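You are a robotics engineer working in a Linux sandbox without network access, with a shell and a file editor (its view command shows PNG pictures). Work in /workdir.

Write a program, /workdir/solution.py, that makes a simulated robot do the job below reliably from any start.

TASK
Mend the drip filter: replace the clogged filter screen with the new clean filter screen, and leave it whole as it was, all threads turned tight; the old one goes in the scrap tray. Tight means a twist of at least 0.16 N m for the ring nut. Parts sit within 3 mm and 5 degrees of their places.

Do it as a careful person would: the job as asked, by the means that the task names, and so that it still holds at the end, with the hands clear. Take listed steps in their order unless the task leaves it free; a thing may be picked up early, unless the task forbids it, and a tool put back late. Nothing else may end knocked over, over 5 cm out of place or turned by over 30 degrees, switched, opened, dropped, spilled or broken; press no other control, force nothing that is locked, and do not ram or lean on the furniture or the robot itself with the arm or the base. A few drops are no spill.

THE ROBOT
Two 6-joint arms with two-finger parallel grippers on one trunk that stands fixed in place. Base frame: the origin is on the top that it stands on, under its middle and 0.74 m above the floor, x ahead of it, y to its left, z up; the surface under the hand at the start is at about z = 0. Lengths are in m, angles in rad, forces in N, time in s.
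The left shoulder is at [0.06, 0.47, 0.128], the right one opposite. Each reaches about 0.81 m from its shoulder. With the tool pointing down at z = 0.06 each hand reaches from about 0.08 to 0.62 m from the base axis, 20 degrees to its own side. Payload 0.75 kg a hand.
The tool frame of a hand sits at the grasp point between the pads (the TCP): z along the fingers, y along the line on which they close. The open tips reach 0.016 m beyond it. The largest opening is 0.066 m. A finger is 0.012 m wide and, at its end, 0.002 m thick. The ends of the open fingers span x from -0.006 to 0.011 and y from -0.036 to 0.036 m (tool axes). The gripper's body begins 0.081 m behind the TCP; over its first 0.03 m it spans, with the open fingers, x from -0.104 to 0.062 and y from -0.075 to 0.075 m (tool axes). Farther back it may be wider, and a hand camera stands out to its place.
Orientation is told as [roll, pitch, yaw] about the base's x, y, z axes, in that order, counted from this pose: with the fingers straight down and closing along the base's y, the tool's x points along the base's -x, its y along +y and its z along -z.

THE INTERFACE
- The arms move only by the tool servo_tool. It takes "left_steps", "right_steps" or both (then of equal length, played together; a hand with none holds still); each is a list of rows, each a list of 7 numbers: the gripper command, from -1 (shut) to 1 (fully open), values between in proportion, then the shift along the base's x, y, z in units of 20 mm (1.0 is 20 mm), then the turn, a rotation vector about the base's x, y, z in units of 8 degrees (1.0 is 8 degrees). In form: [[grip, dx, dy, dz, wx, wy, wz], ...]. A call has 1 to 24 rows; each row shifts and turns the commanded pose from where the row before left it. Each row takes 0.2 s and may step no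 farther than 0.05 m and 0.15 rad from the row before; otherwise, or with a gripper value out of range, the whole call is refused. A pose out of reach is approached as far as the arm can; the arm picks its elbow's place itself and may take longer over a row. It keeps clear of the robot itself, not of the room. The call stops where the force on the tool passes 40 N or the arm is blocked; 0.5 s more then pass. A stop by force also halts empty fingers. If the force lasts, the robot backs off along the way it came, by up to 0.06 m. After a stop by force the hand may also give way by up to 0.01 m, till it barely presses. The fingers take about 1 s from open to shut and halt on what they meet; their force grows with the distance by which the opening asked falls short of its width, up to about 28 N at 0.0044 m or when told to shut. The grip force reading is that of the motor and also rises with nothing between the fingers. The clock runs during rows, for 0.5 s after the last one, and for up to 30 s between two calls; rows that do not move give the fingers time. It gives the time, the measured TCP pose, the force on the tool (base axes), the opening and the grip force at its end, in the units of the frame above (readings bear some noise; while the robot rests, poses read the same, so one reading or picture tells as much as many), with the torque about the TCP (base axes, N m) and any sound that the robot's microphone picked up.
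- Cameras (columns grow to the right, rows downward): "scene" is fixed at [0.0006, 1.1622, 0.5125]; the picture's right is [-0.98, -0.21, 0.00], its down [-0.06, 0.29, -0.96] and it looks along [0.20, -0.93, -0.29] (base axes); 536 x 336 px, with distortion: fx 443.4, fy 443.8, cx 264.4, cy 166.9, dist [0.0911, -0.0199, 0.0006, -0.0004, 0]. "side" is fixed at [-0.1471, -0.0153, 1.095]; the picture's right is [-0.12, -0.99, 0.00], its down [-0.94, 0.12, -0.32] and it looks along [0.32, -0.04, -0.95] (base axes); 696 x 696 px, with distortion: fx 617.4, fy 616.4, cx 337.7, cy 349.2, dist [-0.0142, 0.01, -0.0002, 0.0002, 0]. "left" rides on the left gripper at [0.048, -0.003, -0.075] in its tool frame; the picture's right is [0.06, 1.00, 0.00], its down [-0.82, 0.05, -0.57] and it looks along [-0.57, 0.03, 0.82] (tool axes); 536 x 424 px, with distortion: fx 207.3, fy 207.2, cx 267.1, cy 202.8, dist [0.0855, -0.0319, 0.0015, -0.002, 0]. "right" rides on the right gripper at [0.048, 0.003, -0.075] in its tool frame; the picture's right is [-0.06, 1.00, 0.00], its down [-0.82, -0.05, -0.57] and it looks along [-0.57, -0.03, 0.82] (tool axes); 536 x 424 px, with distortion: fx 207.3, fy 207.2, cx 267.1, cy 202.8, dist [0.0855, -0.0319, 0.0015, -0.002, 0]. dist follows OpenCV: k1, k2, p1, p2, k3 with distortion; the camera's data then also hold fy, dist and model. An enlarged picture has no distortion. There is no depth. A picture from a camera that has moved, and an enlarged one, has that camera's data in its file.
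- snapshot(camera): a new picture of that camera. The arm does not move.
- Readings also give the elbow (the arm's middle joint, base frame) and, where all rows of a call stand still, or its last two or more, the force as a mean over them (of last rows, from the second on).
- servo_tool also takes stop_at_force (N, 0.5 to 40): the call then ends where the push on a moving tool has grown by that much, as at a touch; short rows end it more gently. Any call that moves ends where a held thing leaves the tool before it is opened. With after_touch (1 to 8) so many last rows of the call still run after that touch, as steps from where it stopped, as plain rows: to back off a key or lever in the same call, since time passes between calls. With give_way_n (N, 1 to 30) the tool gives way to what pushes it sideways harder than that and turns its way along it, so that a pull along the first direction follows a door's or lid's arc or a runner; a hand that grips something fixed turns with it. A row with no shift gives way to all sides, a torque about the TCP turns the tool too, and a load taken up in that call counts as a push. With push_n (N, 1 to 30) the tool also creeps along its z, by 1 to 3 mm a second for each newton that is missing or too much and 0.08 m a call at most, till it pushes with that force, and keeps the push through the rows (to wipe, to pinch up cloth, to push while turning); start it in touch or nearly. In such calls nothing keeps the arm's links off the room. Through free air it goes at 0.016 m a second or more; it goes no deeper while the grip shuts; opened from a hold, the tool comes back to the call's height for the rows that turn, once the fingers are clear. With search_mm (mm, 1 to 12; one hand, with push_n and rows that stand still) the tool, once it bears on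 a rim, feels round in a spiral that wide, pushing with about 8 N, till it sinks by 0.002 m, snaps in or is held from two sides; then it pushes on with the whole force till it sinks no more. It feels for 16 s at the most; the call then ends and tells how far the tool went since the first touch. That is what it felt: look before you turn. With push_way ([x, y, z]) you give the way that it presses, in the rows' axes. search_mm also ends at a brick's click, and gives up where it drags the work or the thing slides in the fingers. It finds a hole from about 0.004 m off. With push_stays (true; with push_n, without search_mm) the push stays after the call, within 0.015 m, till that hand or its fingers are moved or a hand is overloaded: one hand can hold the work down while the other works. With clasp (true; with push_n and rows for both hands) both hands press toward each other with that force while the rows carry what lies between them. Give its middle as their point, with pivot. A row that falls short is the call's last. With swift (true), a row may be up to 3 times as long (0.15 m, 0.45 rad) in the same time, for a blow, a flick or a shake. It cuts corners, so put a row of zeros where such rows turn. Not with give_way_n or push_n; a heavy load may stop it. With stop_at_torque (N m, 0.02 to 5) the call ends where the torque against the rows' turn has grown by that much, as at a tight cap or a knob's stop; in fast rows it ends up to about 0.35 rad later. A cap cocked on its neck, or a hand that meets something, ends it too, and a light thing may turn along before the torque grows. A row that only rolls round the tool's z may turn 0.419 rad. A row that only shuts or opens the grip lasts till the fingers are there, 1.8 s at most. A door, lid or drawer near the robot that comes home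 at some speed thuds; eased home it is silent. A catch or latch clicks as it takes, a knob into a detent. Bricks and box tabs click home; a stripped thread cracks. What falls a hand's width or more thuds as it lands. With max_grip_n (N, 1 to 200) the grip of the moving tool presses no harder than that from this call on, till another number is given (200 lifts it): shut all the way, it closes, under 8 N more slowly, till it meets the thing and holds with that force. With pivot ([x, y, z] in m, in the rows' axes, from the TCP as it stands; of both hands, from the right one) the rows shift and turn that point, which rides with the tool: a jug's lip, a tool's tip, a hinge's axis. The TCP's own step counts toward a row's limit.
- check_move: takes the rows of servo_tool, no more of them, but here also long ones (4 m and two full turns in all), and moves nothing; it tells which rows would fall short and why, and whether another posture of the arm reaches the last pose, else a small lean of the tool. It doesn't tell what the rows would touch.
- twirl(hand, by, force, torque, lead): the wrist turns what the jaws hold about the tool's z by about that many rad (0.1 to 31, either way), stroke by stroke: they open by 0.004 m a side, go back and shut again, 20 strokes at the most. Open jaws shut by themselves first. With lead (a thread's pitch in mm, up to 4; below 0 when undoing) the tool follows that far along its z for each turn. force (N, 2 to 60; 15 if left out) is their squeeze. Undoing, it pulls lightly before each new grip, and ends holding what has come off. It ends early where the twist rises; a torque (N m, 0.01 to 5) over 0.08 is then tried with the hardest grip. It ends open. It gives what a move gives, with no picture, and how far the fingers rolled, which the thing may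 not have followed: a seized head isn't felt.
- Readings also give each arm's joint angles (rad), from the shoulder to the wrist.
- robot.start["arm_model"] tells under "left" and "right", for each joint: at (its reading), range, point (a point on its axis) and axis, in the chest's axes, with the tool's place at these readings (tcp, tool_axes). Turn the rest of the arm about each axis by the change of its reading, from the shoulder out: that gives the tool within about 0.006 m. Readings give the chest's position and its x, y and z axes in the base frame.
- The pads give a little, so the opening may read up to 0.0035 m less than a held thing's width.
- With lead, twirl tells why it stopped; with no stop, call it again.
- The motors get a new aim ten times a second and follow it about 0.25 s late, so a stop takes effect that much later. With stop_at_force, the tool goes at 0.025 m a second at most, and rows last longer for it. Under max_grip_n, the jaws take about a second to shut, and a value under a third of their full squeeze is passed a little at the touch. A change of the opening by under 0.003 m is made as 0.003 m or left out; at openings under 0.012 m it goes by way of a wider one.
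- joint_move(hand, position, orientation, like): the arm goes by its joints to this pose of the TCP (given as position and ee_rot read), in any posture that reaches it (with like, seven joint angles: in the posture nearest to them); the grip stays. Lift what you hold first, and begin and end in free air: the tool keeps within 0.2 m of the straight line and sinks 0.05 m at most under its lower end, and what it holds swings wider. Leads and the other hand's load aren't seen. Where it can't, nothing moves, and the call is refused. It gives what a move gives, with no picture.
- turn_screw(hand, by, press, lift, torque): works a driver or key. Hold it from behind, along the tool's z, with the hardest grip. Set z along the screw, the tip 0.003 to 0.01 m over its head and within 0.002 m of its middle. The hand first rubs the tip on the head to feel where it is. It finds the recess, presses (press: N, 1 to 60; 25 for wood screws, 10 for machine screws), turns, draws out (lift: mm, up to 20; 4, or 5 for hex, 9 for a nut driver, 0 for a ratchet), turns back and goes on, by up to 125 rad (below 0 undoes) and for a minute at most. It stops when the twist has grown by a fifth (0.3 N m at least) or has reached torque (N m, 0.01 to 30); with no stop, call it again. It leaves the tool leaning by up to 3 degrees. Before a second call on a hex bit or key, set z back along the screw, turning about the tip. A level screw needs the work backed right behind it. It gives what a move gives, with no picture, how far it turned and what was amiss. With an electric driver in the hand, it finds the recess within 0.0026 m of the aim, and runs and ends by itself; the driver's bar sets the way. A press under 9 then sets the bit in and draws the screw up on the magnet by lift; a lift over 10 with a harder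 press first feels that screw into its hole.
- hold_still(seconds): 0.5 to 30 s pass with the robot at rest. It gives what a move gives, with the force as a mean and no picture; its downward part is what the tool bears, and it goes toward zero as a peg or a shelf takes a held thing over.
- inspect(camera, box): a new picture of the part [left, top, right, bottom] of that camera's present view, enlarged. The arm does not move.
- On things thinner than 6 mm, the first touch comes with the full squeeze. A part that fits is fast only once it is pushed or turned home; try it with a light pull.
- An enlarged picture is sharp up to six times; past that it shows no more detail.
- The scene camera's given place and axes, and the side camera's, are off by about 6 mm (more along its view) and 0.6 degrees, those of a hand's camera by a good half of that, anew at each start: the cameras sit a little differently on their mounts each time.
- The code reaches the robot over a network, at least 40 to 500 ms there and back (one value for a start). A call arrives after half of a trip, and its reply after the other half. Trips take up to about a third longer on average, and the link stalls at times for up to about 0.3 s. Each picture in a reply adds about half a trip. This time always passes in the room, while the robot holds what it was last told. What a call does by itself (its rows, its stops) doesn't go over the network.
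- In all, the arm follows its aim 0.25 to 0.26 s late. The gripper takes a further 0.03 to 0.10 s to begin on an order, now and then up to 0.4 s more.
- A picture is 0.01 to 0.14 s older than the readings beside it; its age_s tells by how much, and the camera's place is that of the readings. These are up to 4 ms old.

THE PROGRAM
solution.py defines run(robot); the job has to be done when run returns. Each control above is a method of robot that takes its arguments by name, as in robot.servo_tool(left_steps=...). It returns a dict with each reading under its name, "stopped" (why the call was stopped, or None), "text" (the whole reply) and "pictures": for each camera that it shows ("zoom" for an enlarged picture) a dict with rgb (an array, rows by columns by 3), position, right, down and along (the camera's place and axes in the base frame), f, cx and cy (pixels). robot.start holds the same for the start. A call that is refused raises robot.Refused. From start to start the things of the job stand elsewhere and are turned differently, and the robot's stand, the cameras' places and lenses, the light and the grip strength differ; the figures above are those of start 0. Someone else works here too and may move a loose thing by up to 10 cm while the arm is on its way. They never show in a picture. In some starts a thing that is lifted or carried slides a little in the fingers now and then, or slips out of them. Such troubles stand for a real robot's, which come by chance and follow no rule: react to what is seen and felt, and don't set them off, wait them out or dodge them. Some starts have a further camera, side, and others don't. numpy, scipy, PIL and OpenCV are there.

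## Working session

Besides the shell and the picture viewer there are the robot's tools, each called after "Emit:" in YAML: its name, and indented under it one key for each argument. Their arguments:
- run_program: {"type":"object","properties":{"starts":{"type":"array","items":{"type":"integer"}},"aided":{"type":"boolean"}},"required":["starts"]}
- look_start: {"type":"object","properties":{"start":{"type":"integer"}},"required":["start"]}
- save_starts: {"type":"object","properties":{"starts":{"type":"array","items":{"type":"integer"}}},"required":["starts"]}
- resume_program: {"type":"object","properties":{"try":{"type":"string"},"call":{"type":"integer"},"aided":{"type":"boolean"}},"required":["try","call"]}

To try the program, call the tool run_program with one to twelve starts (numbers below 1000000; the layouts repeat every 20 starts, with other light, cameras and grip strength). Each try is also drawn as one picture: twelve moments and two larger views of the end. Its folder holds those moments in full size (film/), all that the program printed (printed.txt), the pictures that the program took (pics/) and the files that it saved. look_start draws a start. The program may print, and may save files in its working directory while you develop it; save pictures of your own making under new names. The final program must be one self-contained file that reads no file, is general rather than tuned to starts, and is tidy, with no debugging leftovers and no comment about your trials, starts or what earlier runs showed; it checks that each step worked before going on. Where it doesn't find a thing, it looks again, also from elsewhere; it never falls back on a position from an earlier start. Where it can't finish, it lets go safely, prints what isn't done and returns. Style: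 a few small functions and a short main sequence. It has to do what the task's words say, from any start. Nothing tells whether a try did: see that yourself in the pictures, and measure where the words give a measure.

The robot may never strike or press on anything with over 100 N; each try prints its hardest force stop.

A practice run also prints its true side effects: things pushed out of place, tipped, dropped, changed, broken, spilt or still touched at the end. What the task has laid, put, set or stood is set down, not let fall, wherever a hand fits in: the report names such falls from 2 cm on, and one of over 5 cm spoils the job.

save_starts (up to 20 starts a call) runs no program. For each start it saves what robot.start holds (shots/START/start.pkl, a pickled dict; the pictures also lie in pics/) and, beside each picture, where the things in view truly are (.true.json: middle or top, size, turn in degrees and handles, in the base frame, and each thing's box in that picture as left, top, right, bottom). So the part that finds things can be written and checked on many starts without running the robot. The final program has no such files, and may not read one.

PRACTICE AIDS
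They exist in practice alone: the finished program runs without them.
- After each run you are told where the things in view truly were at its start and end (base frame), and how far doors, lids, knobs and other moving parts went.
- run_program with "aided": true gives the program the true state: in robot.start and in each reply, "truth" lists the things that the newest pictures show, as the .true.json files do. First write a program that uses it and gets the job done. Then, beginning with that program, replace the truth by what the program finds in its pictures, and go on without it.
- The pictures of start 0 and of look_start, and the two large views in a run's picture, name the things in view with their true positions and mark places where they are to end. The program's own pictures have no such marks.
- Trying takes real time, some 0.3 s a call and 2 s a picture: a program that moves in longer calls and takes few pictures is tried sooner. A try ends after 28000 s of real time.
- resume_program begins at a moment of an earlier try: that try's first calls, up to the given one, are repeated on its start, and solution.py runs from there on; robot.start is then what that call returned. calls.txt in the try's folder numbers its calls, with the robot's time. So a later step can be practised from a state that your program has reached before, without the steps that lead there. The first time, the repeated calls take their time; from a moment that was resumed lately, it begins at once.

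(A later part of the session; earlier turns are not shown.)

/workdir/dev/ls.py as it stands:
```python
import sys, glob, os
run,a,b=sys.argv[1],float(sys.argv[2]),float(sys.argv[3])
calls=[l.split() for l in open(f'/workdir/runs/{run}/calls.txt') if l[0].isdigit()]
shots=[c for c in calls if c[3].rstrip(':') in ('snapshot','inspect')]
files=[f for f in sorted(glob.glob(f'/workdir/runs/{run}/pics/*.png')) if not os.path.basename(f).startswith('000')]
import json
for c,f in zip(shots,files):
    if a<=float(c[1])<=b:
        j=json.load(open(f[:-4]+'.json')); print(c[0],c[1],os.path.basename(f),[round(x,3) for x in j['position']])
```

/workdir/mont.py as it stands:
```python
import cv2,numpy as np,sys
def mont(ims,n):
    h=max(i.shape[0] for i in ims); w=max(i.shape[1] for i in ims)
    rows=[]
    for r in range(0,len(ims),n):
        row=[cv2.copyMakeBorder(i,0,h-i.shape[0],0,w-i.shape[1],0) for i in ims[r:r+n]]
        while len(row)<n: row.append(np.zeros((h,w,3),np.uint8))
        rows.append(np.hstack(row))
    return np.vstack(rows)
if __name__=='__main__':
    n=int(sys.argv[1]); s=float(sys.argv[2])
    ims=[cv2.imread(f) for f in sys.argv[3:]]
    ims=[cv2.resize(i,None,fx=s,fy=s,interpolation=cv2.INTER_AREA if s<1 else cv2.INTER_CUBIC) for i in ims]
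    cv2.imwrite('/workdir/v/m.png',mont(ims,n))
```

View /workdir/v/m.png

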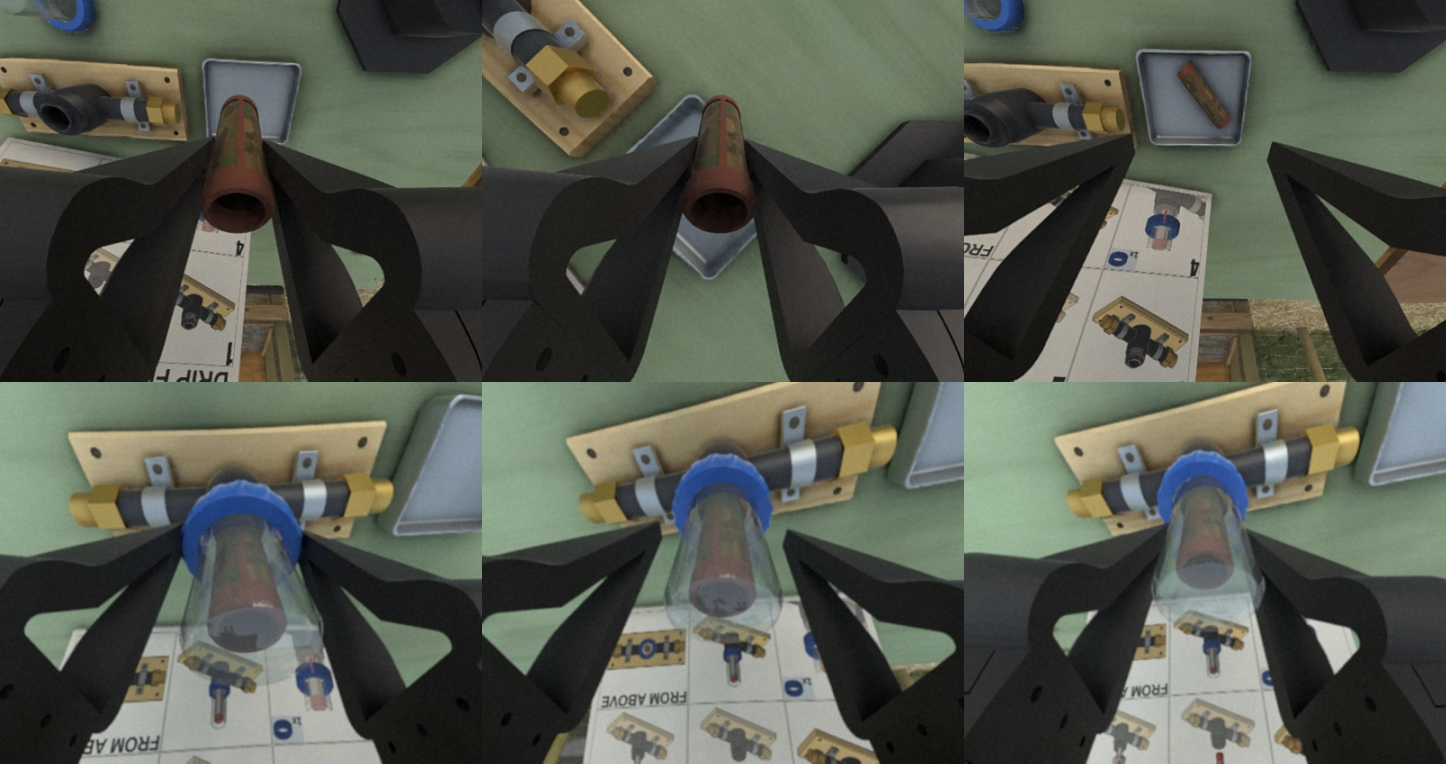

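Emit:
run_program:
  starts: [12010,23111,34212,45313,56414,67515,78616,89717,90818,101919]

```text
start 12010: the program ran to its end; ended at 732 s after 333 calls; force stops 0; side effects: none; picture: runs/036_start12010/film.png
truly, at the start (base frame, m): clean filter screen middle [0.043, -0.081, 0.043], turned 74.0 degrees; filter bowl middle [0.17, 0.05, 0.128], turned -90.0 degrees; ring nut middle [0.17, 0.05, 0.084], turned -90.0 degrees; clogged filter screen middle [0.17, 0.05, 0.121], turned -90.0 degrees; scrap tray top [0.16, 0.27, 0.004], turned -90.0 degrees; scrap tray middle [0.16, 0.27, 0.014], turned -90.0 degrees
truly, at the end (base frame, m): clean filter screen middle [0.17, 0.051, 0.121], turned 136.0 degrees; filter bowl middle [0.17, 0.05, 0.128], turned -91.0 degrees; ring nut middle [0.17, 0.05, 0.084], turned 41.0 degrees; clogged filter screen middle [0.156, 0.266, 0.016], turned -46.0 degrees; scrap tray top [0.16, 0.269, 0.004], turned -90.0 degrees; scrap tray middle [0.16, 0.269, 0.014], turned -90.0 degrees
Trouble: the bowl isn't where it was.
The filter is mended.

start 23111: the program ran to its end; ended at 737 s after 307 calls; force stops 0; side effects: none; picture: runs/036_start23111/film.png
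truly, at the start (base frame, m): clean filter screen middle [0.283, -0.247, 0.043], turned -141.0 degrees; filter bowl middle [0.27, 0.0, 0.128], turned -90.0 degrees; ring nut middle [0.27, 0.0, 0.084], turned -90.0 degrees; clogged filter screen middle [0.27, 0.0, 0.121], turned -90.0 degrees; scrap tray top [0.26, 0.22, 0.004], turned -90.0 degrees; scrap tray middle [0.26, 0.22, 0.014], turned -90.0 degrees; drip filter leaflet middle [0.527, 0.056, 0.133], turned -106.0 degrees
truly, at the end (base frame, m): clean filter screen middle [0.27, 0.0, 0.121], turned -143.0 degrees; filter bowl middle [0.269, 0.0, 0.128], turned -21.0 degrees; ring nut middle [0.27, 0.0, 0.084], turned 57.0 degrees; clogged filter screen middle [0.261, 0.217, 0.016], turned -45.0 degrees; scrap tray top [0.26, 0.22, 0.004], turned -90.0 degrees; scrap tray middle [0.26, 0.22, 0.014], turned -90.0 degrees
The filter is mended.

start 34212: the program ran to its end; ended at 772 s after 308 calls; force stops 0; side effects: none; picture: runs/036_start34212/film.png
truly, at the start (base frame, m): clean filter screen middle [0.242, -0.006, 0.043], turned -121.0 degrees; filter bowl middle [0.17, -0.05, 0.128], turned -90.0 degrees; ring nut middle [0.17, -0.05, 0.084], turned -90.0 degrees; clogged filter screen middle [0.17, -0.05, 0.121], turned -90.0 degrees; scrap tray top [0.16, 0.17, 0.004], turned -90.0 degrees; drip filter leaflet middle [0.386, -0.11, 0.133], turned -92.0 degrees; scrap tray middle [0.16, 0.17, 0.014], turned -90.0 degrees
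truly, at the end (base frame, m): clean filter screen middle [0.17, -0.049, 0.121], turned -125.0 degrees; filter bowl middle [0.17, -0.05, 0.128], turned 15.0 degrees; ring nut middle [0.17, -0.05, 0.084], turned 100.0 degrees; clogged filter screen middle [0.171, 0.167, 0.016], turned -42.0 degrees; scrap tray top [0.161, 0.169, 0.004], turned -90.0 degrees; drip filter leaflet middle [0.386, -0.11, 0.133], turned -92.0 degrees; scrap tray middle [0.161, 0.169, 0.014], turned -90.0 degrees
Trouble: the bowl isn't in the fingers.
The filter is mended.

start 45313: the program ran to its end; ended at 654 s after 289 calls; force stops 0; side effects: none; picture: runs/036_start45313/film.png
truly, at the start (base frame, m): clean filter screen middle [0.356, -0.13, 0.043], turned -5.0 degrees; filter bowl middle [0.27, -0.05, 0.128], turned -90.0 degrees; ring nut middle [0.27, -0.05, 0.084], turned -90.0 degrees; clogged filter screen middle [0.27, -0.05, 0.121], turned -90.0 degrees; scrap tray top [0.26, 0.17, 0.004], turned -90.0 degrees; scrap tray middle [0.26, 0.17, 0.014], turned -90.0 degrees; drip filter leaflet middle [0.571, 0.001, 0.133], turned -96.0 degrees
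truly, at the end (base frame, m): clean filter screen middle [0.271, -0.05, 0.121], turned -2.0 degrees; filter bowl middle [0.269, -0.05, 0.128], turned -13.0 degrees; ring nut middle [0.27, -0.05, 0.084], turned 16.0 degrees; clogged filter screen middle [0.265, 0.173, 0.016], turned -44.0 degrees; scrap tray top [0.26, 0.17, 0.004], turned -90.0 degrees; scrap tray middle [0.26, 0.17, 0.014], turned -90.0 degrees
The filter is mended.

start 56414: the program ran to its end; ended at 678 s after 292 calls; force stops 0; side effects: none; picture: runs/036_start56414/film.png
truly, at the start (base frame, m): clean filter screen middle [0.036, -0.083, 0.043], turned 168.0 degrees; filter bowl middle [0.22, 0.0, 0.128], turned -90.0 degrees; ring nut middle [0.22, 0.0, 0.084], turned -90.0 degrees; clogged filter screen middle [0.22, 0.0, 0.121], turned -90.0 degrees; scrap tray top [0.21, 0.22, 0.004], turned -90.0 degrees; drip filter leaflet middle [0.496, -0.068, 0.133], turned -87.0 degrees; scrap tray middle [0.21, 0.22, 0.014], turned -90.0 degrees
truly, at the end (base frame, m): clean filter screen middle [0.221, 0.0, 0.121], turned -162.0 degrees; filter bowl middle [0.22, 0.0, 0.128], turned -126.0 degrees; ring nut middle [0.22, 0.0, 0.084], turned 21.0 degrees; clogged filter screen middle [0.208, 0.223, 0.016], turned -42.0 degrees; scrap tray top [0.21, 0.22, 0.004], turned -90.0 degrees; scrap tray middle [0.21, 0.22, 0.014], turned -90.0 degrees
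The filter is mended.

start 67515: the program ran to its end; ended at 760 s after 298 calls; force stops 0; side effects: none; picture: runs/036_start67515/film.png
truly, at the start (base frame, m): clean filter screen middle [0.147, 0.061, 0.043], turned -66.0 degrees; filter bowl middle [0.27, 0.0, 0.128], turned -90.0 degrees; ring nut middle [0.27, 0.0, 0.084], turned -90.0 degrees; clogged filter screen middle [0.27, 0.0, 0.121], turned -90.0 degrees; scrap tray top [0.26, 0.22, 0.004], turned -90.0 degrees; scrap tray middle [0.26, 0.22, 0.014], turned -90.0 degrees; drip filter leaflet middle [0.519, -0.034, 0.133], turned -100.0 degrees
truly, at the end (base frame, m): clean filter screen middle [0.27, -0.001, 0.121], turned -65.0 degrees; filter bowl middle [0.27, 0.0, 0.128], turned -74.0 degrees; ring nut middle [0.27, 0.0, 0.084], turned -134.0 degrees; clogged filter screen middle [0.267, 0.219, 0.016], turned -44.0 degrees; scrap tray top [0.26, 0.22, 0.004], turned -90.0 degrees; scrap tray middle [0.26, 0.22, 0.014], turned -90.0 degrees
The filter is mended.

start 78616: the program ran to its end; ended at 707 s after 284 calls; force stops 0; side effects: none; picture: runs/036_start78616/film.png
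truly, at the start (base frame, m): clean filter screen middle [0.327, -0.243, 0.043], turned -5.0 degrees; filter bowl middle [0.32, -0.1, 0.128], turned -90.0 degrees; ring nut middle [0.32, -0.1, 0.084], turned -90.0 degrees; clogged filter screen middle [0.32, -0.1, 0.121], turned -90.0 degrees; scrap tray top [0.31, 0.12, 0.004], turned -90.0 degrees
truly, at the end (base frame, m): clean filter screen middle [0.32, -0.1, 0.121], turned -95.0 degrees; filter bowl middle [0.319, -0.1, 0.128], turned -80.0 degrees; ring nut middle [0.32, -0.1, 0.084], turned 38.0 degrees; clogged filter screen middle [0.307, 0.119, 0.016], turned -131.0 degrees; scrap tray top [0.31, 0.12, 0.004], turned -90.0 degrees
The filter is mended.

start 89717: the program ran to its end; ended at 635 s after 279 calls; force stops 0; side effects: none; picture: runs/036_start89717/film.png
truly, at the start (base frame, m): clean filter screen middle [0.093, -0.205, 0.043], turned -120.0 degrees; filter bowl middle [0.27, 0.0, 0.128], turned -90.0 degrees; ring nut middle [0.27, 0.0, 0.084], turned -90.0 degrees; clogged filter screen middle [0.27, 0.0, 0.121], turned -90.0 degrees; scrap tray top [0.26, 0.22, 0.004], turned -90.0 degrees; drip filter leaflet middle [0.489, 0.012, 0.133], turned -89.0 degrees; scrap tray middle [0.26, 0.22, 0.014], turned -90.0 degrees
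truly, at the end (base frame, m): clean filter screen middle [0.27, -0.001, 0.121], turned -124.0 degrees; filter bowl middle [0.27, 0.001, 0.128], turned -55.0 degrees; ring nut middle [0.27, 0.0, 0.084], turned -17.0 degrees; clogged filter screen middle [0.248, 0.233, 0.016], turned -48.0 degrees; scrap tray top [0.26, 0.22, 0.004], turned -90.0 degrees; scrap tray middle [0.26, 0.22, 0.014], turned -90.0 degrees
The filter is mended.

start 90818: the program ran to its end; ended at 684 s after 281 calls; force stops 0; side effects: none; picture: runs/036_start90818/film.png
truly, at the start (base frame, m): clean filter screen middle [0.344, -0.057, 0.043], turned -98.0 degrees; filter bowl middle [0.32, 0.1, 0.128], turned -90.0 degrees; ring nut middle [0.32, 0.1, 0.084], turned -90.0 degrees; clogged filter screen middle [0.32, 0.1, 0.121], turned -90.0 degrees; scrap tray top [0.31, 0.32, 0.004], turned -90.0 degrees; scrap tray middle [0.31, 0.32, 0.014], turned -90.0 degrees; drip filter leaflet middle [0.519, -0.031, 0.133], turned -88.0 degrees
truly, at the end (base frame, m): clean filter screen middle [0.32, 0.1, 0.121], turned -39.0 degrees; filter bowl middle [0.32, 0.101, 0.128], turned -106.0 degrees; ring nut middle [0.32, 0.1, 0.084], turned -5.0 degrees; clogged filter screen middle [0.31, 0.32, 0.016], turned -45.0 degrees; scrap tray top [0.31, 0.32, 0.004], turned -90.0 degrees; scrap tray middle [0.31, 0.32, 0.014], turned -90.0 degrees
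The filter is mended.

start 101919: the program ran to its end; ended at 662 s after 284 calls; force stops 0; side effects: none; picture: runs/036_start101919/film.png
truly, at the start (base frame, m): clean filter screen middle [0.388, -0.079, 0.043], turned 58.0 degrees; filter bowl middle [0.32, 0.0, 0.128], turned -90.0 degrees; ring nut middle [0.32, 0.0, 0.084], turned -90.0 degrees; clogged filter screen middle [0.32, 0.0, 0.121], turned -90.0 degrees; scrap tray top [0.31, 0.22, 0.004], turned -90.0 degrees; scrap tray middle [0.31, 0.22, 0.014], turned -90.0 degrees; drip filter leaflet middle [0.57, -0.112, 0.133], turned -94.0 degrees
truly, at the end (base frame, m): clean filter screen middle [0.32, 0.0, 0.121], turned 72.0 degrees; filter bowl middle [0.32, 0.001, 0.128], turned 180.0 degrees; ring nut middle [0.32, 0.0, 0.084], turned 141.0 degrees; clogged filter screen middle [0.303, 0.216, 0.016], turned -46.0 degrees; scrap tray top [0.31, 0.22, 0.004], turned -90.0 degrees; scrap tray middle [0.31, 0.22, 0.014], turned -90.0 degrees
The filter is mended.
```

```bash
cd /workdir; python3 dev/ls.py 036_start12010 195 600 | cut -c1-60 | awk '{printf "%s | ", $0} NR%3==0{print ""}'; echo; echo; python3 dev/ls.py 036_start34212 195 620 | cut -c1-60 | awk '{printf "%s | ", $0} NR%3==0{print ""}'
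```

```text
83 205.1 107_left.png [0.117, 0.04, 0.194] | 90 213.4 115_left.png [0.118, 0.035, 0.309] | 92 217.1 117_left.png [0.12, 0.033, 0.288] | 
94 222.7 120_left.png [0.116, 0.044, 0.209] | 96 227.0 122_left.png [0.117, 0.042, 0.209] | 99 232.3 125_left.png [0.116, 0.041, 0.231] | 
101 236.9 128_left.png [0.116, 0.04, 0.326] | 104 241.4 131_left.png [0.232, 0.046, 0.181] | 111 255.7 139_left.png [0.229, 0.047, 0.201] | 
114 259.0 142_left.png [0.105, 0.035, 0.265] | 116 262.5 144_left.png [0.105, 0.04, 0.252] | 118 267.6 147_left.png [0.103, 0.046, 0.202] | 
120 272.1 149_left.png [0.104, 0.041, 0.202] | 122 276.4 151_left.png [0.103, 0.042, 0.2] | 125 281.9 155_left.png [0.103, 0.042, 0.225] | 
127 285.9 157_left.png [0.104, 0.039, 0.267] | 129 289.4 159_left.png [0.093, 0.261, 0.314] | 130 289.8 160_left.png [0.093, 0.261, 0.314] | 
132 292.9 162_left.png [0.14, 0.256, 0.206] | 141 308.3 172_left.png [0.095, 0.267, 0.286] | 144 314.9 176_right.png [0.005, -0.116, 0.312] | 
148 326.6 180_left.png [0.015, -0.045, 0.187] | 150 330.1 182_left.png [0.003, -0.04, 0.164] | 152 335.2 185_left.png [0.006, -0.039, 0.118] | 
154 339.5 187_left.png [0.008, -0.042, 0.119] | 157 344.8 190_left.png [0.007, -0.042, 0.14] | 159 348.6 192_left.png [0.006, -0.044, 0.184] | 
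162 353.0 196_zoom.png [0.114, 0.044, 0.241] | 163 353.3 197_left.png [0.114, 0.044, 0.241] | 165 358.7 199_left.png [0.109, 0.04, 0.246] | 
167 363.8 201_left.png [0.109, 0.042, 0.237] | 168 364.4 202_left.png [0.109, 0.042, 0.237] | 170 369.9 204_left.png [0.108, 0.041, 0.225] | 
172 375.2 207_left.png [0.113, 0.042, 0.222] | 174 380.6 209_left.png [0.107, 0.043, 0.224] | 176 385.9 211_left.png [0.11, 0.041, 0.222] | 
178 390.6 213_left.png [0.109, 0.043, 0.212] | 180 394.7 215_left.png [0.11, 0.042, 0.224] | 182 400.1 218_left.png [0.111, 0.041, 0.222] | 
184 404.8 220_left.png [0.111, 0.042, 0.212] | 186 408.9 222_left.png [0.112, 0.043, 0.224] | 188 414.2 224_left.png [0.11, 0.043, 0.218] | 
190 419.4 226_left.png [0.11, 0.043, 0.226] | 192 424.7 229_left.png [0.109, 0.043, 0.22] | 194 430.0 231_left.png [0.112, 0.044, 0.225] | 
196 435.4 233_left.png [0.108, 0.042, 0.224] | 198 440.7 235_left.png [0.11, 0.043, 0.222] | 200 445.4 237_left.png [0.109, 0.044, 0.201] | 
203 449.3 241_left.png [0.109, 0.043, 0.267] | 205 451.1 243_left.png [0.212, 0.067, 0.305] | 207 453.2 245_left.png [0.232, 0.047, 0.219] | 
209 456.7 247_left.png [0.23, 0.048, 0.206] | 211 462.2 249_left.png [0.23, 0.047, 0.126] | 216 472.4 255_left.png [0.046, 0.077, 0.266] | 
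219 479.2 258_left.png [0.205, 0.177, 0.39] | 221 482.0 260_right.png [0.218, -0.142, 0.383] | 223 483.1 262_left.png [0.176, 0.183, 0.4] | 
225 484.6 264_right.png [0.19, -0.154, 0.393] | 227 486.1 266_left.png [0.137, 0.204, 0.408] | 229 487.6 268_right.png [0.157, -0.171, 0.405] | 
232 493.2 271_left.png [0.196, 0.065, 0.297] | 234 495.4 273_left.png [0.236, 0.048, 0.219] | 236 498.8 276_left.png [0.234, 0.048, 0.205] | 
238 504.3 278_left.png [0.231, 0.047, 0.126] | 241 509.9 281_left.png [0.232, 0.047, 0.146] | 243 514.3 283_left.png [0.232, 0.045, 0.238] | 
246 518.2 286_zoom.png [0.122, 0.04, 0.331] | 247 518.5 287_left.png [0.122, 0.04, 0.331] | 249 523.8 289_left.png [0.12, 0.039, 0.335] | 
251 529.0 292_left.png [0.119, 0.041, 0.324] | 252 529.4 293_left.png [0.119, 0.041, 0.324] | 255 536.8 296_left.png [0.119, 0.042, 0.244] | 
257 542.0 298_left.png [0.12, 0.042, 0.244] | 259 547.1 300_left.png [0.12, 0.042, 0.215] | 262 551.0 303_left.png [0.122, 0.04, 0.297] | 
265 556.2 306_zoom.png [0.118, 0.039, 0.291] | 267 560.5 309_zoom.png [0.117, 0.041, 0.286] | 269 566.0 311_zoom.png [0.123, 0.048, 0.217] | 
271 570.3 313_zoom.png [0.124, 0.045, 0.214] | 275 583.4 317_zoom.png [0.202, 0.044, 0.211] | 277 587.6 319_zoom.png [0.202, 0.05, 0.211] | 
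279 588.8 321_left.png [0.202, 0.049, 0.211] | 

76 212.2 101_right.png [0.21, -0.042, 0.182] | 79 215.7 105_right.png [0.21, -0.042, 0.182] | 86 241.0 114_right.png [0.211, -0.044, 0.191] | 
94 257.7 123_right.png [0.116, -0.036, 0.3] | 96 261.9 125_right.png [0.115, -0.036, 0.287] | 98 268.1 127_right.png [0.114, -0.041, 0.213] | 
100 273.2 130_right.png [0.115, -0.04, 0.21] | 103 279.8 133_right.png [0.117, -0.038, 0.23] | 105 285.1 135_right.png [0.116, -0.038, 0.325] | 
108 290.8 139_right.png [0.194, -0.153, 0.185] | 114 304.4 146_right.png [0.204, -0.146, 0.209] | 117 313.3 149_left.png [0.117, -0.02, 0.254] | 
119 317.5 151_left.png [0.127, -0.016, 0.236] | 121 323.2 154_left.png [0.127, -0.013, 0.193] | 124 329.4 157_left.png [0.127, -0.015, 0.223] | 
126 334.1 159_left.png [0.127, -0.016, 0.264] | 128 338.6 161_left.png [0.098, 0.175, 0.313] | 129 339.4 162_left.png [0.098, 0.175, 0.313] | 
131 343.0 165_left.png [0.16, 0.156, 0.204] | 140 361.7 175_left.png [0.114, 0.167, 0.281] | 142 364.6 177_left.png [0.089, 0.038, 0.286] | 
145 374.2 180_right.png [0.195, -0.006, 0.193] | 147 378.5 182_right.png [0.195, -0.0, 0.185] | 149 384.4 185_right.png [0.19, -0.0, 0.122] | 
151 389.6 187_right.png [0.19, 0.002, 0.123] | 153 394.5 189_right.png [0.191, 0.001, 0.126] | 156 400.8 192_right.png [0.19, 0.001, 0.151] | 
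158 405.3 195_right.png [0.191, 0.002, 0.196] | 161 409.6 198_zoom.png [0.118, -0.038, 0.248] | 162 410.3 199_right.png [0.118, -0.038, 0.248] | 
163 411.3 200_right.png [0.118, -0.038, 0.248] | 165 417.6 202_right.png [0.117, -0.038, 0.235] | 167 423.6 204_right.png [0.117, -0.039, 0.227] | 
169 429.0 207_right.png [0.115, -0.038, 0.205] | 172 433.9 210_right.png [0.116, -0.037, 0.271] | 174 436.6 212_right.png [0.166, -0.147, 0.313] | 
176 439.6 214_right.png [0.192, -0.149, 0.224] | 178 443.8 216_right.png [0.192, -0.15, 0.215] | 180 449.9 218_right.png [0.191, -0.149, 0.134] | 
182 454.9 221_right.png [0.193, -0.148, 0.134] | 189 472.3 228_right.png [0.103, -0.045, 0.293] | 192 480.0 232_left.png [0.218, 0.16, 0.38] | 
194 483.5 234_right.png [0.2, -0.153, 0.385] | 196 485.3 236_left.png [0.185, 0.167, 0.389] | 198 487.4 238_right.png [0.171, -0.16, 0.397] | 
200 489.4 240_left.png [0.148, 0.184, 0.4] | 202 491.4 242_right.png [0.135, -0.172, 0.409] | 205 497.4 245_right.png [0.145, -0.162, 0.298] | 
207 500.4 247_right.png [0.2, -0.163, 0.216] | 209 504.6 249_right.png [0.201, -0.159, 0.2] | 211 510.8 252_right.png [0.199, -0.159, 0.122] | 
214 516.8 255_right.png [0.2, -0.159, 0.145] | 216 522.1 257_right.png [0.2, -0.157, 0.233] | 219 527.2 260_zoom.png [0.121, -0.037, 0.333] | 
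220 527.9 261_right.png [0.121, -0.037, 0.333] | 222 534.1 263_right.png [0.113, -0.036, 0.328] | 224 540.1 266_right.png [0.112, -0.039, 0.326] | 
225 541.0 267_right.png [0.112, -0.039, 0.327] | 228 549.3 270_right.png [0.112, -0.042, 0.243] | 230 555.3 272_right.png [0.111, -0.039, 0.242] | 
232 561.2 274_right.png [0.111, -0.04, 0.241] | 234 567.0 276_right.png [0.111, -0.041, 0.211] | 237 571.8 280_right.png [0.113, -0.038, 0.29] | 
240 578.3 283_zoom.png [0.117, -0.039, 0.291] | 242 583.3 285_zoom.png [0.117, -0.04, 0.291] | 244 589.5 287_zoom.png [0.122, -0.045, 0.216] | 
246 594.4 289_zoom.png [0.121, -0.043, 0.217] | 250 608.8 294_zoom.png [0.202, -0.04, 0.215] | 252 613.8 296_zoom.png [0.201, -0.045, 0.217] | 
254 615.5 298_right.png [0.201, -0.045, 0.217] | 
```

```bash
cd /workdir && P=runs/036_start12010/pics; Q=runs/036_start34212/pics; sed -n '209,217p' runs/036_start12010/calls.txt | tr '\n' ';'; echo; sed -n '180,190p' runs/036_start34212/calls.txt | tr '\n' ';'; rm -f v/m.png; python3 mont.py 3 0.9 $P/247_left.png $P/249_left.png $P/278_left.png $Q/221_right.png $Q/228_right.png $Q/247_right.png
```

```text
209 456.7 s snapshot;210 462.1 s servo_tool;211 462.2 s snapshot;212 467.9 s servo_tool;213 469.4 s servo_tool;214 471.3 s servo_tool;215 472.3 s servo_tool;216 472.4 s snapshot;217 476.5 s servo_tool;
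180 449.9 s snapshot;181 454.6 s servo_tool;182 454.9 s snapshot;183 457.1 s servo_tool;184 461.0 s servo_tool;185 462.9 s servo_tool;186 465.5 s servo_tool;187 470.0 s servo_tool;188 471.9 s servo_tool;189 472.3 s snapshot;190 476.8 s servo_tool;
```

View /workdir/v/m.png

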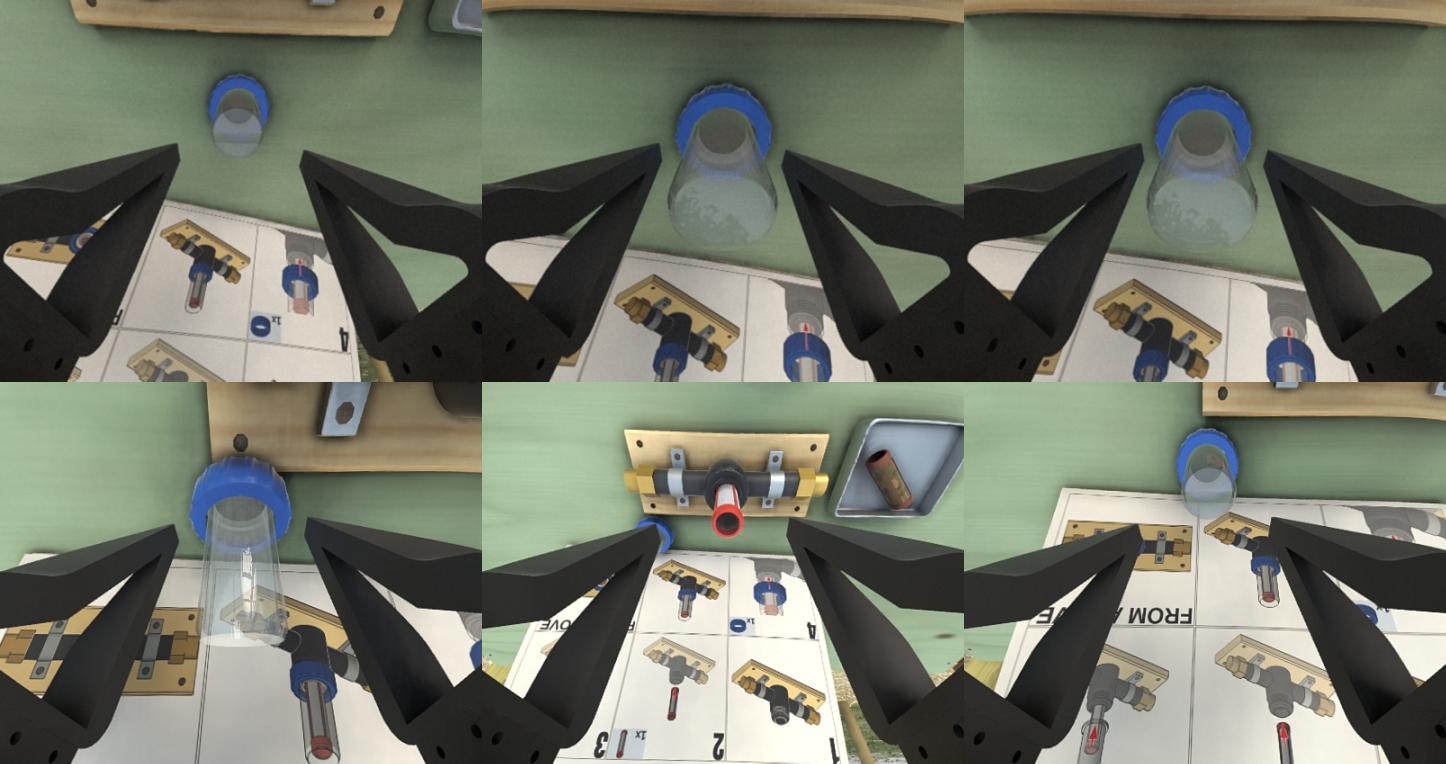

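```bash
cd /workdir && Q=runs/036_start34212/pics; rm -f v/m.png; python3 mont.py 3 0.9 $Q/139_right.png $Q/146_right.png $Q/212_right.png $Q/216_right.png $Q/218_right.png $Q/252_right.png
```

```text
(no output)
```

View /workdir/v/m.png

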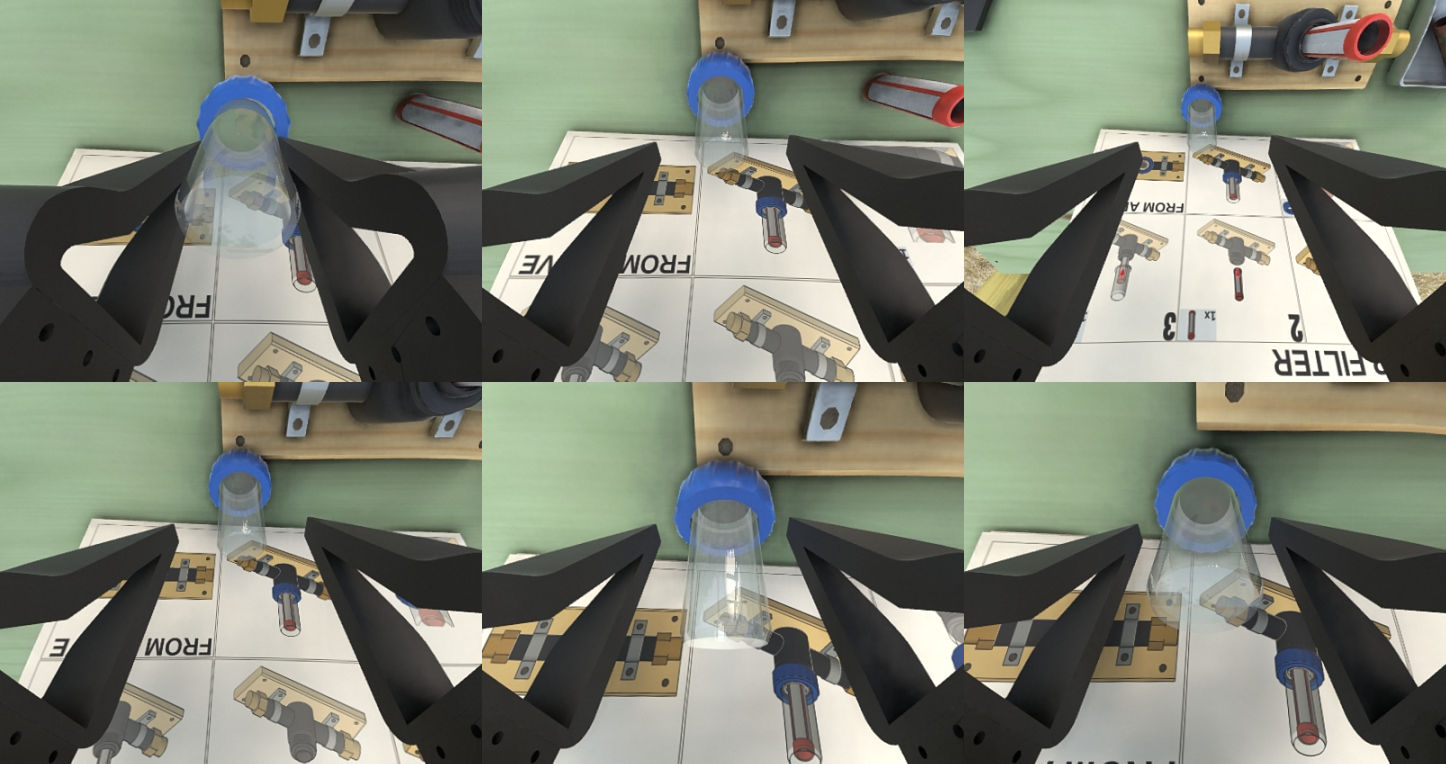

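```bash
cd /workdir && md5sum solution.py final_v2.py && wc -l src/* && cat src/e_job.py
```

```text
11c7fad5d818ede8181dee77c3c83dac  solution.py
11c7fad5d818ede8181dee77c3c83dac  final_v2.py
   60 src/a_geo.py
   34 src/b0_const.py
   53 src/b_vis.py
  133 src/c_fit.py
  139 src/d_arm.py
  293 src/e_job.py
  359 src/f_steps.py
 1071 total


@dataclass(eq=False)
class Part:
    """A loose thing. Its frame has z along its axis and its origin at the bottom."""
    name: str
    solids: list  # convex shapes that show in the colour map `shade`
    shade: str
    radius: float
    top: float
    grip: float = 0.0  # height at which the fingers take it
    width: float = 0.0  # opening that the fingers read when they hold it
    sag: float = 0.0  # how far its origin drops against the grip once it hangs
    seat: float = 0.0  # height of its origin when it lies on the filter
    lift: float = 0.07  # rise that takes it clear of the filter
    pose: np.ndarray = None  # where it rests, if that is known
    lost: bool = False

    @property
    def hover(self):
        """The rise from its grip that takes the fingers clear of it."""
        return self.top - self.grip + 0.04


def turns(T):
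    return [T @ pose(rotation=rot(yaw * UP)) for yaw in YAWS]


def holding(height, tilt):
    """The tool's pose in the frame of a part that it holds at this height."""
    return pose(height * UP, pointing(0, tilt)) @ pose([-PAD, 0, 0])


# Holds on a screen that lies, near the fingertips so that these clear the table; the first lets the hand stand it up.
ASLANT = holding(0.052, 1.1) @ pose(-0.009 * UP)
CROSSWISE = holding(0.045, np.pi / 2) @ pose(-0.009 * UP)


def lies(T):
    return T[2, 2] < 0.5


def levelled(T):
    """The nearest pose that stands upright, or lies flat with its x axis down."""
    return pose(T[:3, 3], rot(swing(-T[:3, 0] if lies(T) else T[:3, 2], UP)) @ T[:3, :3])


def at_level(T, z):
    return raised(T, z - T[2, 3])


def apart(A, B):
    return norm(A[:2, 3] - B[:2, 3])


class Bench:
    """What is known of the table, and the arms' ways over it."""

    def __init__(self, robot):
        self.arms = [Arm(robot, "left"), Arm(robot, "right")]
        self.bowl = Part("bowl", NUT, "blue", 0.03, 0.096, grip=0.05, width=0.038, sag=0.011, seat=NUT_LOOSE, lift=0.118)
        self.old = Part("clogged screen", SCREEN, "red", 0.012, 0.085, grip=0.06, width=0.023, seat=SOCKET)
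        self.new = Part("clean screen", SCREEN, "red", 0.012, 0.085, grip=0.052, width=0.023, seat=SOCKET)
        self.tray = Part("scrap tray", TRAY, "metal", 0.075, 0.028)
        self.board, self.cells = None, grid(np.array([0.25, 0, 0]), 0.55, CELL)
        self.random = np.random.default_rng(0)
        self.bare, self.heights = np.zeros(self.cells.shape[:2], bool), np.full(self.cells.shape[:2], TALLEST)

    def on_filter(self, z):
        return raised(self.board, z)

    def resting(self, but=None):
        return [part for part in (self.bowl, self.old, self.new, self.tray) if part.pose is not None and part is not but]

    def clearance(self, arm, T, ignore=None):
        """The least room between the gripper at T, with its load, and everything but one part and what that stands in."""
        hanging = apply(inv(arm.hold), circle(arm.load.radius, 0, 6)) if arm.load not in (None, ignore) else np.zeros((0, 3))
        points = apply(T, np.r_[BODY, FINGER_SIDES, hanging])
        below = ndimage.map_coordinates(self.heights, ((points - self.cells[0, 0])[:, :2] / CELL).T, order=1, mode="nearest")
        below[:len(BODY)] = np.maximum(below[:len(BODY)], self.tray.top)
        for part in self.resting(ignore):
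            if not ignore or apart(T, part.pose) > 0.015 + part.radius / 2:
                near = norm((points - part.pose[:3, 3])[:, :2], axis=1) < part.radius + 0.02
                below[near] = np.maximum(below[near], apply(part.pose, part.top * UP)[2])
        x, y, z = points.T
        mast = np.hypot(x + 0.4 * np.maximum(z - 0.1, 0), y) - np.interp(z, [0.06, 0.13], [0.055, 0.028])
        return min((z - below).min(), mast.min())

    def cost(self, arm, way, part):
        """How awkward a series of tool poses is; 100 or more where it can't be done."""
        total = 0.0
        for T in way:
            strain, room = arm.strain(T), self.clearance(arm, T, part)
            total += 2 * min(strain, 1) ** 12 + 2 * np.clip(1 - room / 0.025, 0, 1) ** 2 + 100 * (strain > 1 or room < 0)
            total += 4 * (1 + T[2, 2]) + 0.2 * (1 + T[0, 0])
            if self.board is not None and apart(T, self.board) < 0.06:
                u, v = arm.camera.pixels(apply(self.board, SCREWS), T @ arm.camera.T).T
                total += 0.1 * np.sum((abs(u - 268) > 255) | (v < 18) | (v > 165)) ** 2
        return total / len(way)

    def best(self, arm, ways, part=None):
        """The least cost of these ways, and that way."""
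        return min(((self.cost(arm, way, part), way) for way in ways), key=lambda pair: pair[0])

    def travel(self, arm, target):
        """Takes the hand to the target by the lowest way that has room; the other hand gets out of the way first."""
        other = self.arms[arm is self.arms[0]]
        if target is not arm.home and apart(other.true(), other.home) > 0.05:
            self.travel(other, other.home)
        start = arm.true(arm.aim)
        enough = min(0.025, self.clearance(arm, start) - 0.002, self.clearance(arm, target) - 0.002)
        routes = [[target]]
        for level in max(start[2, 3], target[2, 3]) + np.array([0, 0.04, 0.08, 0.13]):
            up, over = at_level(start, level), at_level(target, level)
            routes += [[up, target], [over, target], [up, over, target],
                       [up, pose(over[:3, 3], up[:3, :3]), over, target], [up, pose(up[:3, 3], over[:3, :3]), over, target]]

        def room(route):
            poses = [T for a, b in zip([start] + route, route) for T in arm.path(a, b, 0.02, 0.2)[1:]]
            return min(enough, *(min(self.clearance(arm, T), 1.04 - arm.strain(T)) for T in poses))

        route = next((route for route in routes if room(route) >= enough), None) or max(routes, key=room)
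        for T in route:
            arm.move(T, 0.02 if arm.load else 0.03)

    def watch(self, point, arms=None, distance=0.3):
        """Takes a hand to where its camera has the point in plain view, and gives that arm."""
        def ways(arm, distance):
            ahead = arm.camera.T[:3, 3] + distance * GAZE
            rotations = [pointing(yaw, tilt) for yaw in YAWS for tilt in np.arange(-0.2, 0.7, 0.2)]
            return [[pose(point - R @ ahead, R)] for R in rotations]

        for share in (self.random.uniform(0.95, 1.1), 0.85, 1.2):
            (cost, way), arm = min(((self.best(arm, ways(arm, share * distance)), arm) for arm in arms or self.arms),
                                   key=lambda pair: pair[0][0])
            if cost < 100:
                self.travel(arm, way[0])
                return arm
        raise Trouble("there is no place to look from")

    def look(self, arm, at_board=False):
        """A view from the hand, or an enlarged one of the board; where the board shows, it corrects the arm's readings."""
        view = arm.look(apply(self.board, SCREWS) if at_board else None)
        view.fixed = fix_on_board(view, self.board)
        if view.fixed:
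            arm.learn(view)
        return view

    def take_bearings(self, arm, T):
        """Goes to T, where the board's screws correct the arm's readings."""
        fixes = 0
        for _ in range(2):
            arm.move(T, 0.012, shake=0.8)
            fixes += self.look(arm, at_board=True).fixed
        if not fixes:
            raise Trouble("the filter's board isn't in view")

    def sweep(self):
        """Views of the whole table from both hands, from slightly different places each time."""
        views = []
        for arm in self.arms:
            if arm.true()[2, 3] < 0.3 or arm.true()[1, 3] * arm.sign < 0.1:
                self.travel(arm, arm.home)
        for x, tilt in STRIPS:
            for arm in self.arms:
                y, extra = self.random.uniform([0.15, -0.05], [0.2, 0.05])
                arm.move(pose([x, y * arm.sign, 0.32], pointing(0, tilt + extra)))
                views.append(arm.look())
        return views

    def sightings(self, part, views, rests):
        """Poses at which the part may rest in one of these ways, with how well each fits, the best first."""
        found, lying = [], lies(rests[0])
        marks = np.mean(part.solids if lying else part.solids[-1:], axis=1)
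        spread = [0.1 if lying else 0.02, 0.02, 0.3 * (part is self.tray), *[0.004 + 0.1 * part.radius] * 2, 0.003]
        for view in views:
            shade = getattr(view, part.shade)
            colour = np.array([np.min([ndimage.gaussian_filter(view.sample(shade, self.cells + mark), 0.5 * part.radius / CELL)
                                       for mark in apply(rest, marks)], axis=0) for rest in rests])
            if part.pose is None:
                likely = np.clip(ndimage.uniform_filter(view.sample(view.table, self.cells), int(0.2 / CELL)) / 0.4, 0, 1)
            else:
                likely = norm(self.cells - part.pose[:3, 3], axis=-1) < 0.14
            for i, j in peaks(colour.max(0) * likely, 9, 0.15, 3):
                guess = pose(self.cells[i, j]) @ rests[colour[:, i, j].argmax()]
                T, quality = fit(view, shade, part.solids, guess, spread, marks.mean(0))
                if view.sample(view.table, circle(part.radius + 0.015 + guess[2, 3]) + T[:3, 3] * [1, 1, 0]).mean() > 0.25:
                    found.append((quality, levelled(T)))
        return sorted(found, key=lambda pair: -pair[0])

    def spot(self, part, views, fallen=False):
        """Updates the part's pose from these views; False if they don't show it. A screen that has fallen may be lying."""
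        lying = part.pose is not None and lies(part.pose)
        upright = pose() if part.pose is None or lying else pose(rotation=levelled(part.pose)[:3, :3])
        found = self.sightings(part, views, [upright])
        if part.solids is SCREEN and (fallen or lying):
            found += self.sightings(part, views, [P @ LYING for P in turns(pose())[:12]])
        for quality, T in sorted(found, key=lambda pair: -pair[0]):
            if quality > 0.38 and all(apart(T, other.pose) > max(other.radius, 0.03) for other in self.resting(part)):
                part.pose = T
                return True
        return False

    def search(self, part, arms=None):
        """Looks for the part about where it was last, then all over the table; gives a close view of it."""
        for all_over in (False, True):
            if all_over:
                views = self.sweep()
                self.spot(part, views, fallen=True)
                self.map_table(views)
            if part.pose is not None:
                with suppress(Trouble):
                    view = self.look(self.watch(part.pose[:3, 3], arms))
                    if self.spot(part, [view], all_over):
                        return view
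            part.pose = None
        raise Trouble(f"the {part.name} can't be found")

    def find_board(self, views):
        """Looks closely at each blue ring with both hands till one proves to have the board's screws round it."""
        for T in [T for _, T in self.sightings(self.bowl, views, [pose(NUT_TIGHT * UP)]) if norm(T[:2, 3]) < 0.45][:4]:
            self.board, fixes = pose(T[:3, 3] * [1, 1, 0]), []
            for arm in self.arms:
                view = self.watch(self.board[:3, 3], [arm], 0.42).look(apply(self.board, circle(0.13)))
                match = match_screws(view, self.board, np.pi / 2)
                if match and not fixes:
                    self.board = match[2]
                if not fix_on_board(view, self.board):
                    break
                fixes.append(view)
            else:
                return self.anchor(fixes)
        self.board = None
        raise Trouble("the filter can't be found")

    def anchor(self, fixes):
        """Places the board in the base frame so that the hands' places by these views agree best with their readings."""
        ends = [[0, -0.1, 0], [0, 0.1, 0]]
        seen = np.concatenate([apply(view.T @ inv(view.arm.camera.T), ends) for view in fixes]) @ [1, 1j, 0]
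        read = np.concatenate([apply(view.reading, ends) for view in fixes]) @ [1, 1j, 0]
        turn = np.angle(np.vdot(seen - seen.mean(), read - read.mean()))
        shift = read.mean() - seen.mean() * np.exp(1j * turn)
        change = pose([shift.real, shift.imag, 0], rot(turn * UP))
        self.board = change @ self.board
        for view in fixes:
            view.T = change @ view.T
            view.arm.learn(view)

    def survey(self):
        """Finds the filter, the tray and the clean screen, and maps the table."""
        views = self.sweep()
        for arm in self.arms:
            arm.calibrate([view for view in views if view.arm is arm])
        self.find_board(views)
        for view in views:
            view.T = view.arm.true(view.reading) @ view.arm.camera.T
        self.bowl.pose, self.old.pose = self.on_filter(NUT_TIGHT), self.on_filter(SOCKET)
        for part in (self.tray, self.new):
            if not self.spot(part, views):
                self.search(part)
        self.map_table(views)

    def map_table(self, views):
        """Notes where the table has been seen bare, and how high the rest may be."""
        self.bare |= np.max([view.sample(view.table, self.cells) for view in views], axis=0) > 0.5
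        across, along = abs(apply(inv(self.board), self.cells)[..., :2]).transpose(2, 0, 1)
        known = (across < 0.08) & (along < 0.16)
        if self.tray.pose is not None:
            known |= norm(self.cells - self.tray.pose[:3, 3], axis=-1) < 0.11
        slopes = np.minimum(1.5 * CELL * ndimage.distance_transform_edt(~self.bare & ~known), TALLEST)
        board = np.select([(across < 0.04) & (along < 0.04), (across < 0.03) & (along < 0.14), (across < 0.06) & (along < 0.13)],
                          [COLLAR, 0.065, 0.028])
        self.heights = np.maximum(ndimage.maximum_filter(slopes, 5), board)

    def free_spots(self, arm, slanted):
        """Bare places for a part: the best few near the filter, or for a slanted hand all that suit its wrist."""
        def distance(point):
            return norm((self.cells - point)[..., :2], axis=-1)

        room, stretch = CELL * ndimage.distance_transform_edt(self.bare), distance(arm.shoulder)
        merit = 10 - 3 * distance(self.board[:3, 3]) - 8 * np.maximum(stretch - 0.48, 0)
        for part in self.resting():
            if apart(part.pose, self.board) > 0.02:
                room = np.minimum(room, distance(part.pose[:3, 3]) - part.radius - 0.02)
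                merit += 4 * np.minimum(distance(part.pose[:3, 3]) - part.radius, 0.15)
        merit = (merit + 15 * np.minimum(room, 0.07)) * (room > 0.045) * (distance(self.board[:3, 3]) > 0.11)
        if slanted:
            cells = 10 * np.argwhere(((merit > 0) & (abs(stretch - 0.53) < 0.06))[::10, ::10])
        else:
            cells = peaks(merit + 1e-6 * self.cells[..., 0], 13, max(merit.max() - 0.4, 0.1), 4)
        if not len(cells):
            raise Trouble("there is no bare place on the table")
        return [pose(self.cells[tuple(cell)]) for cell in cells]
```

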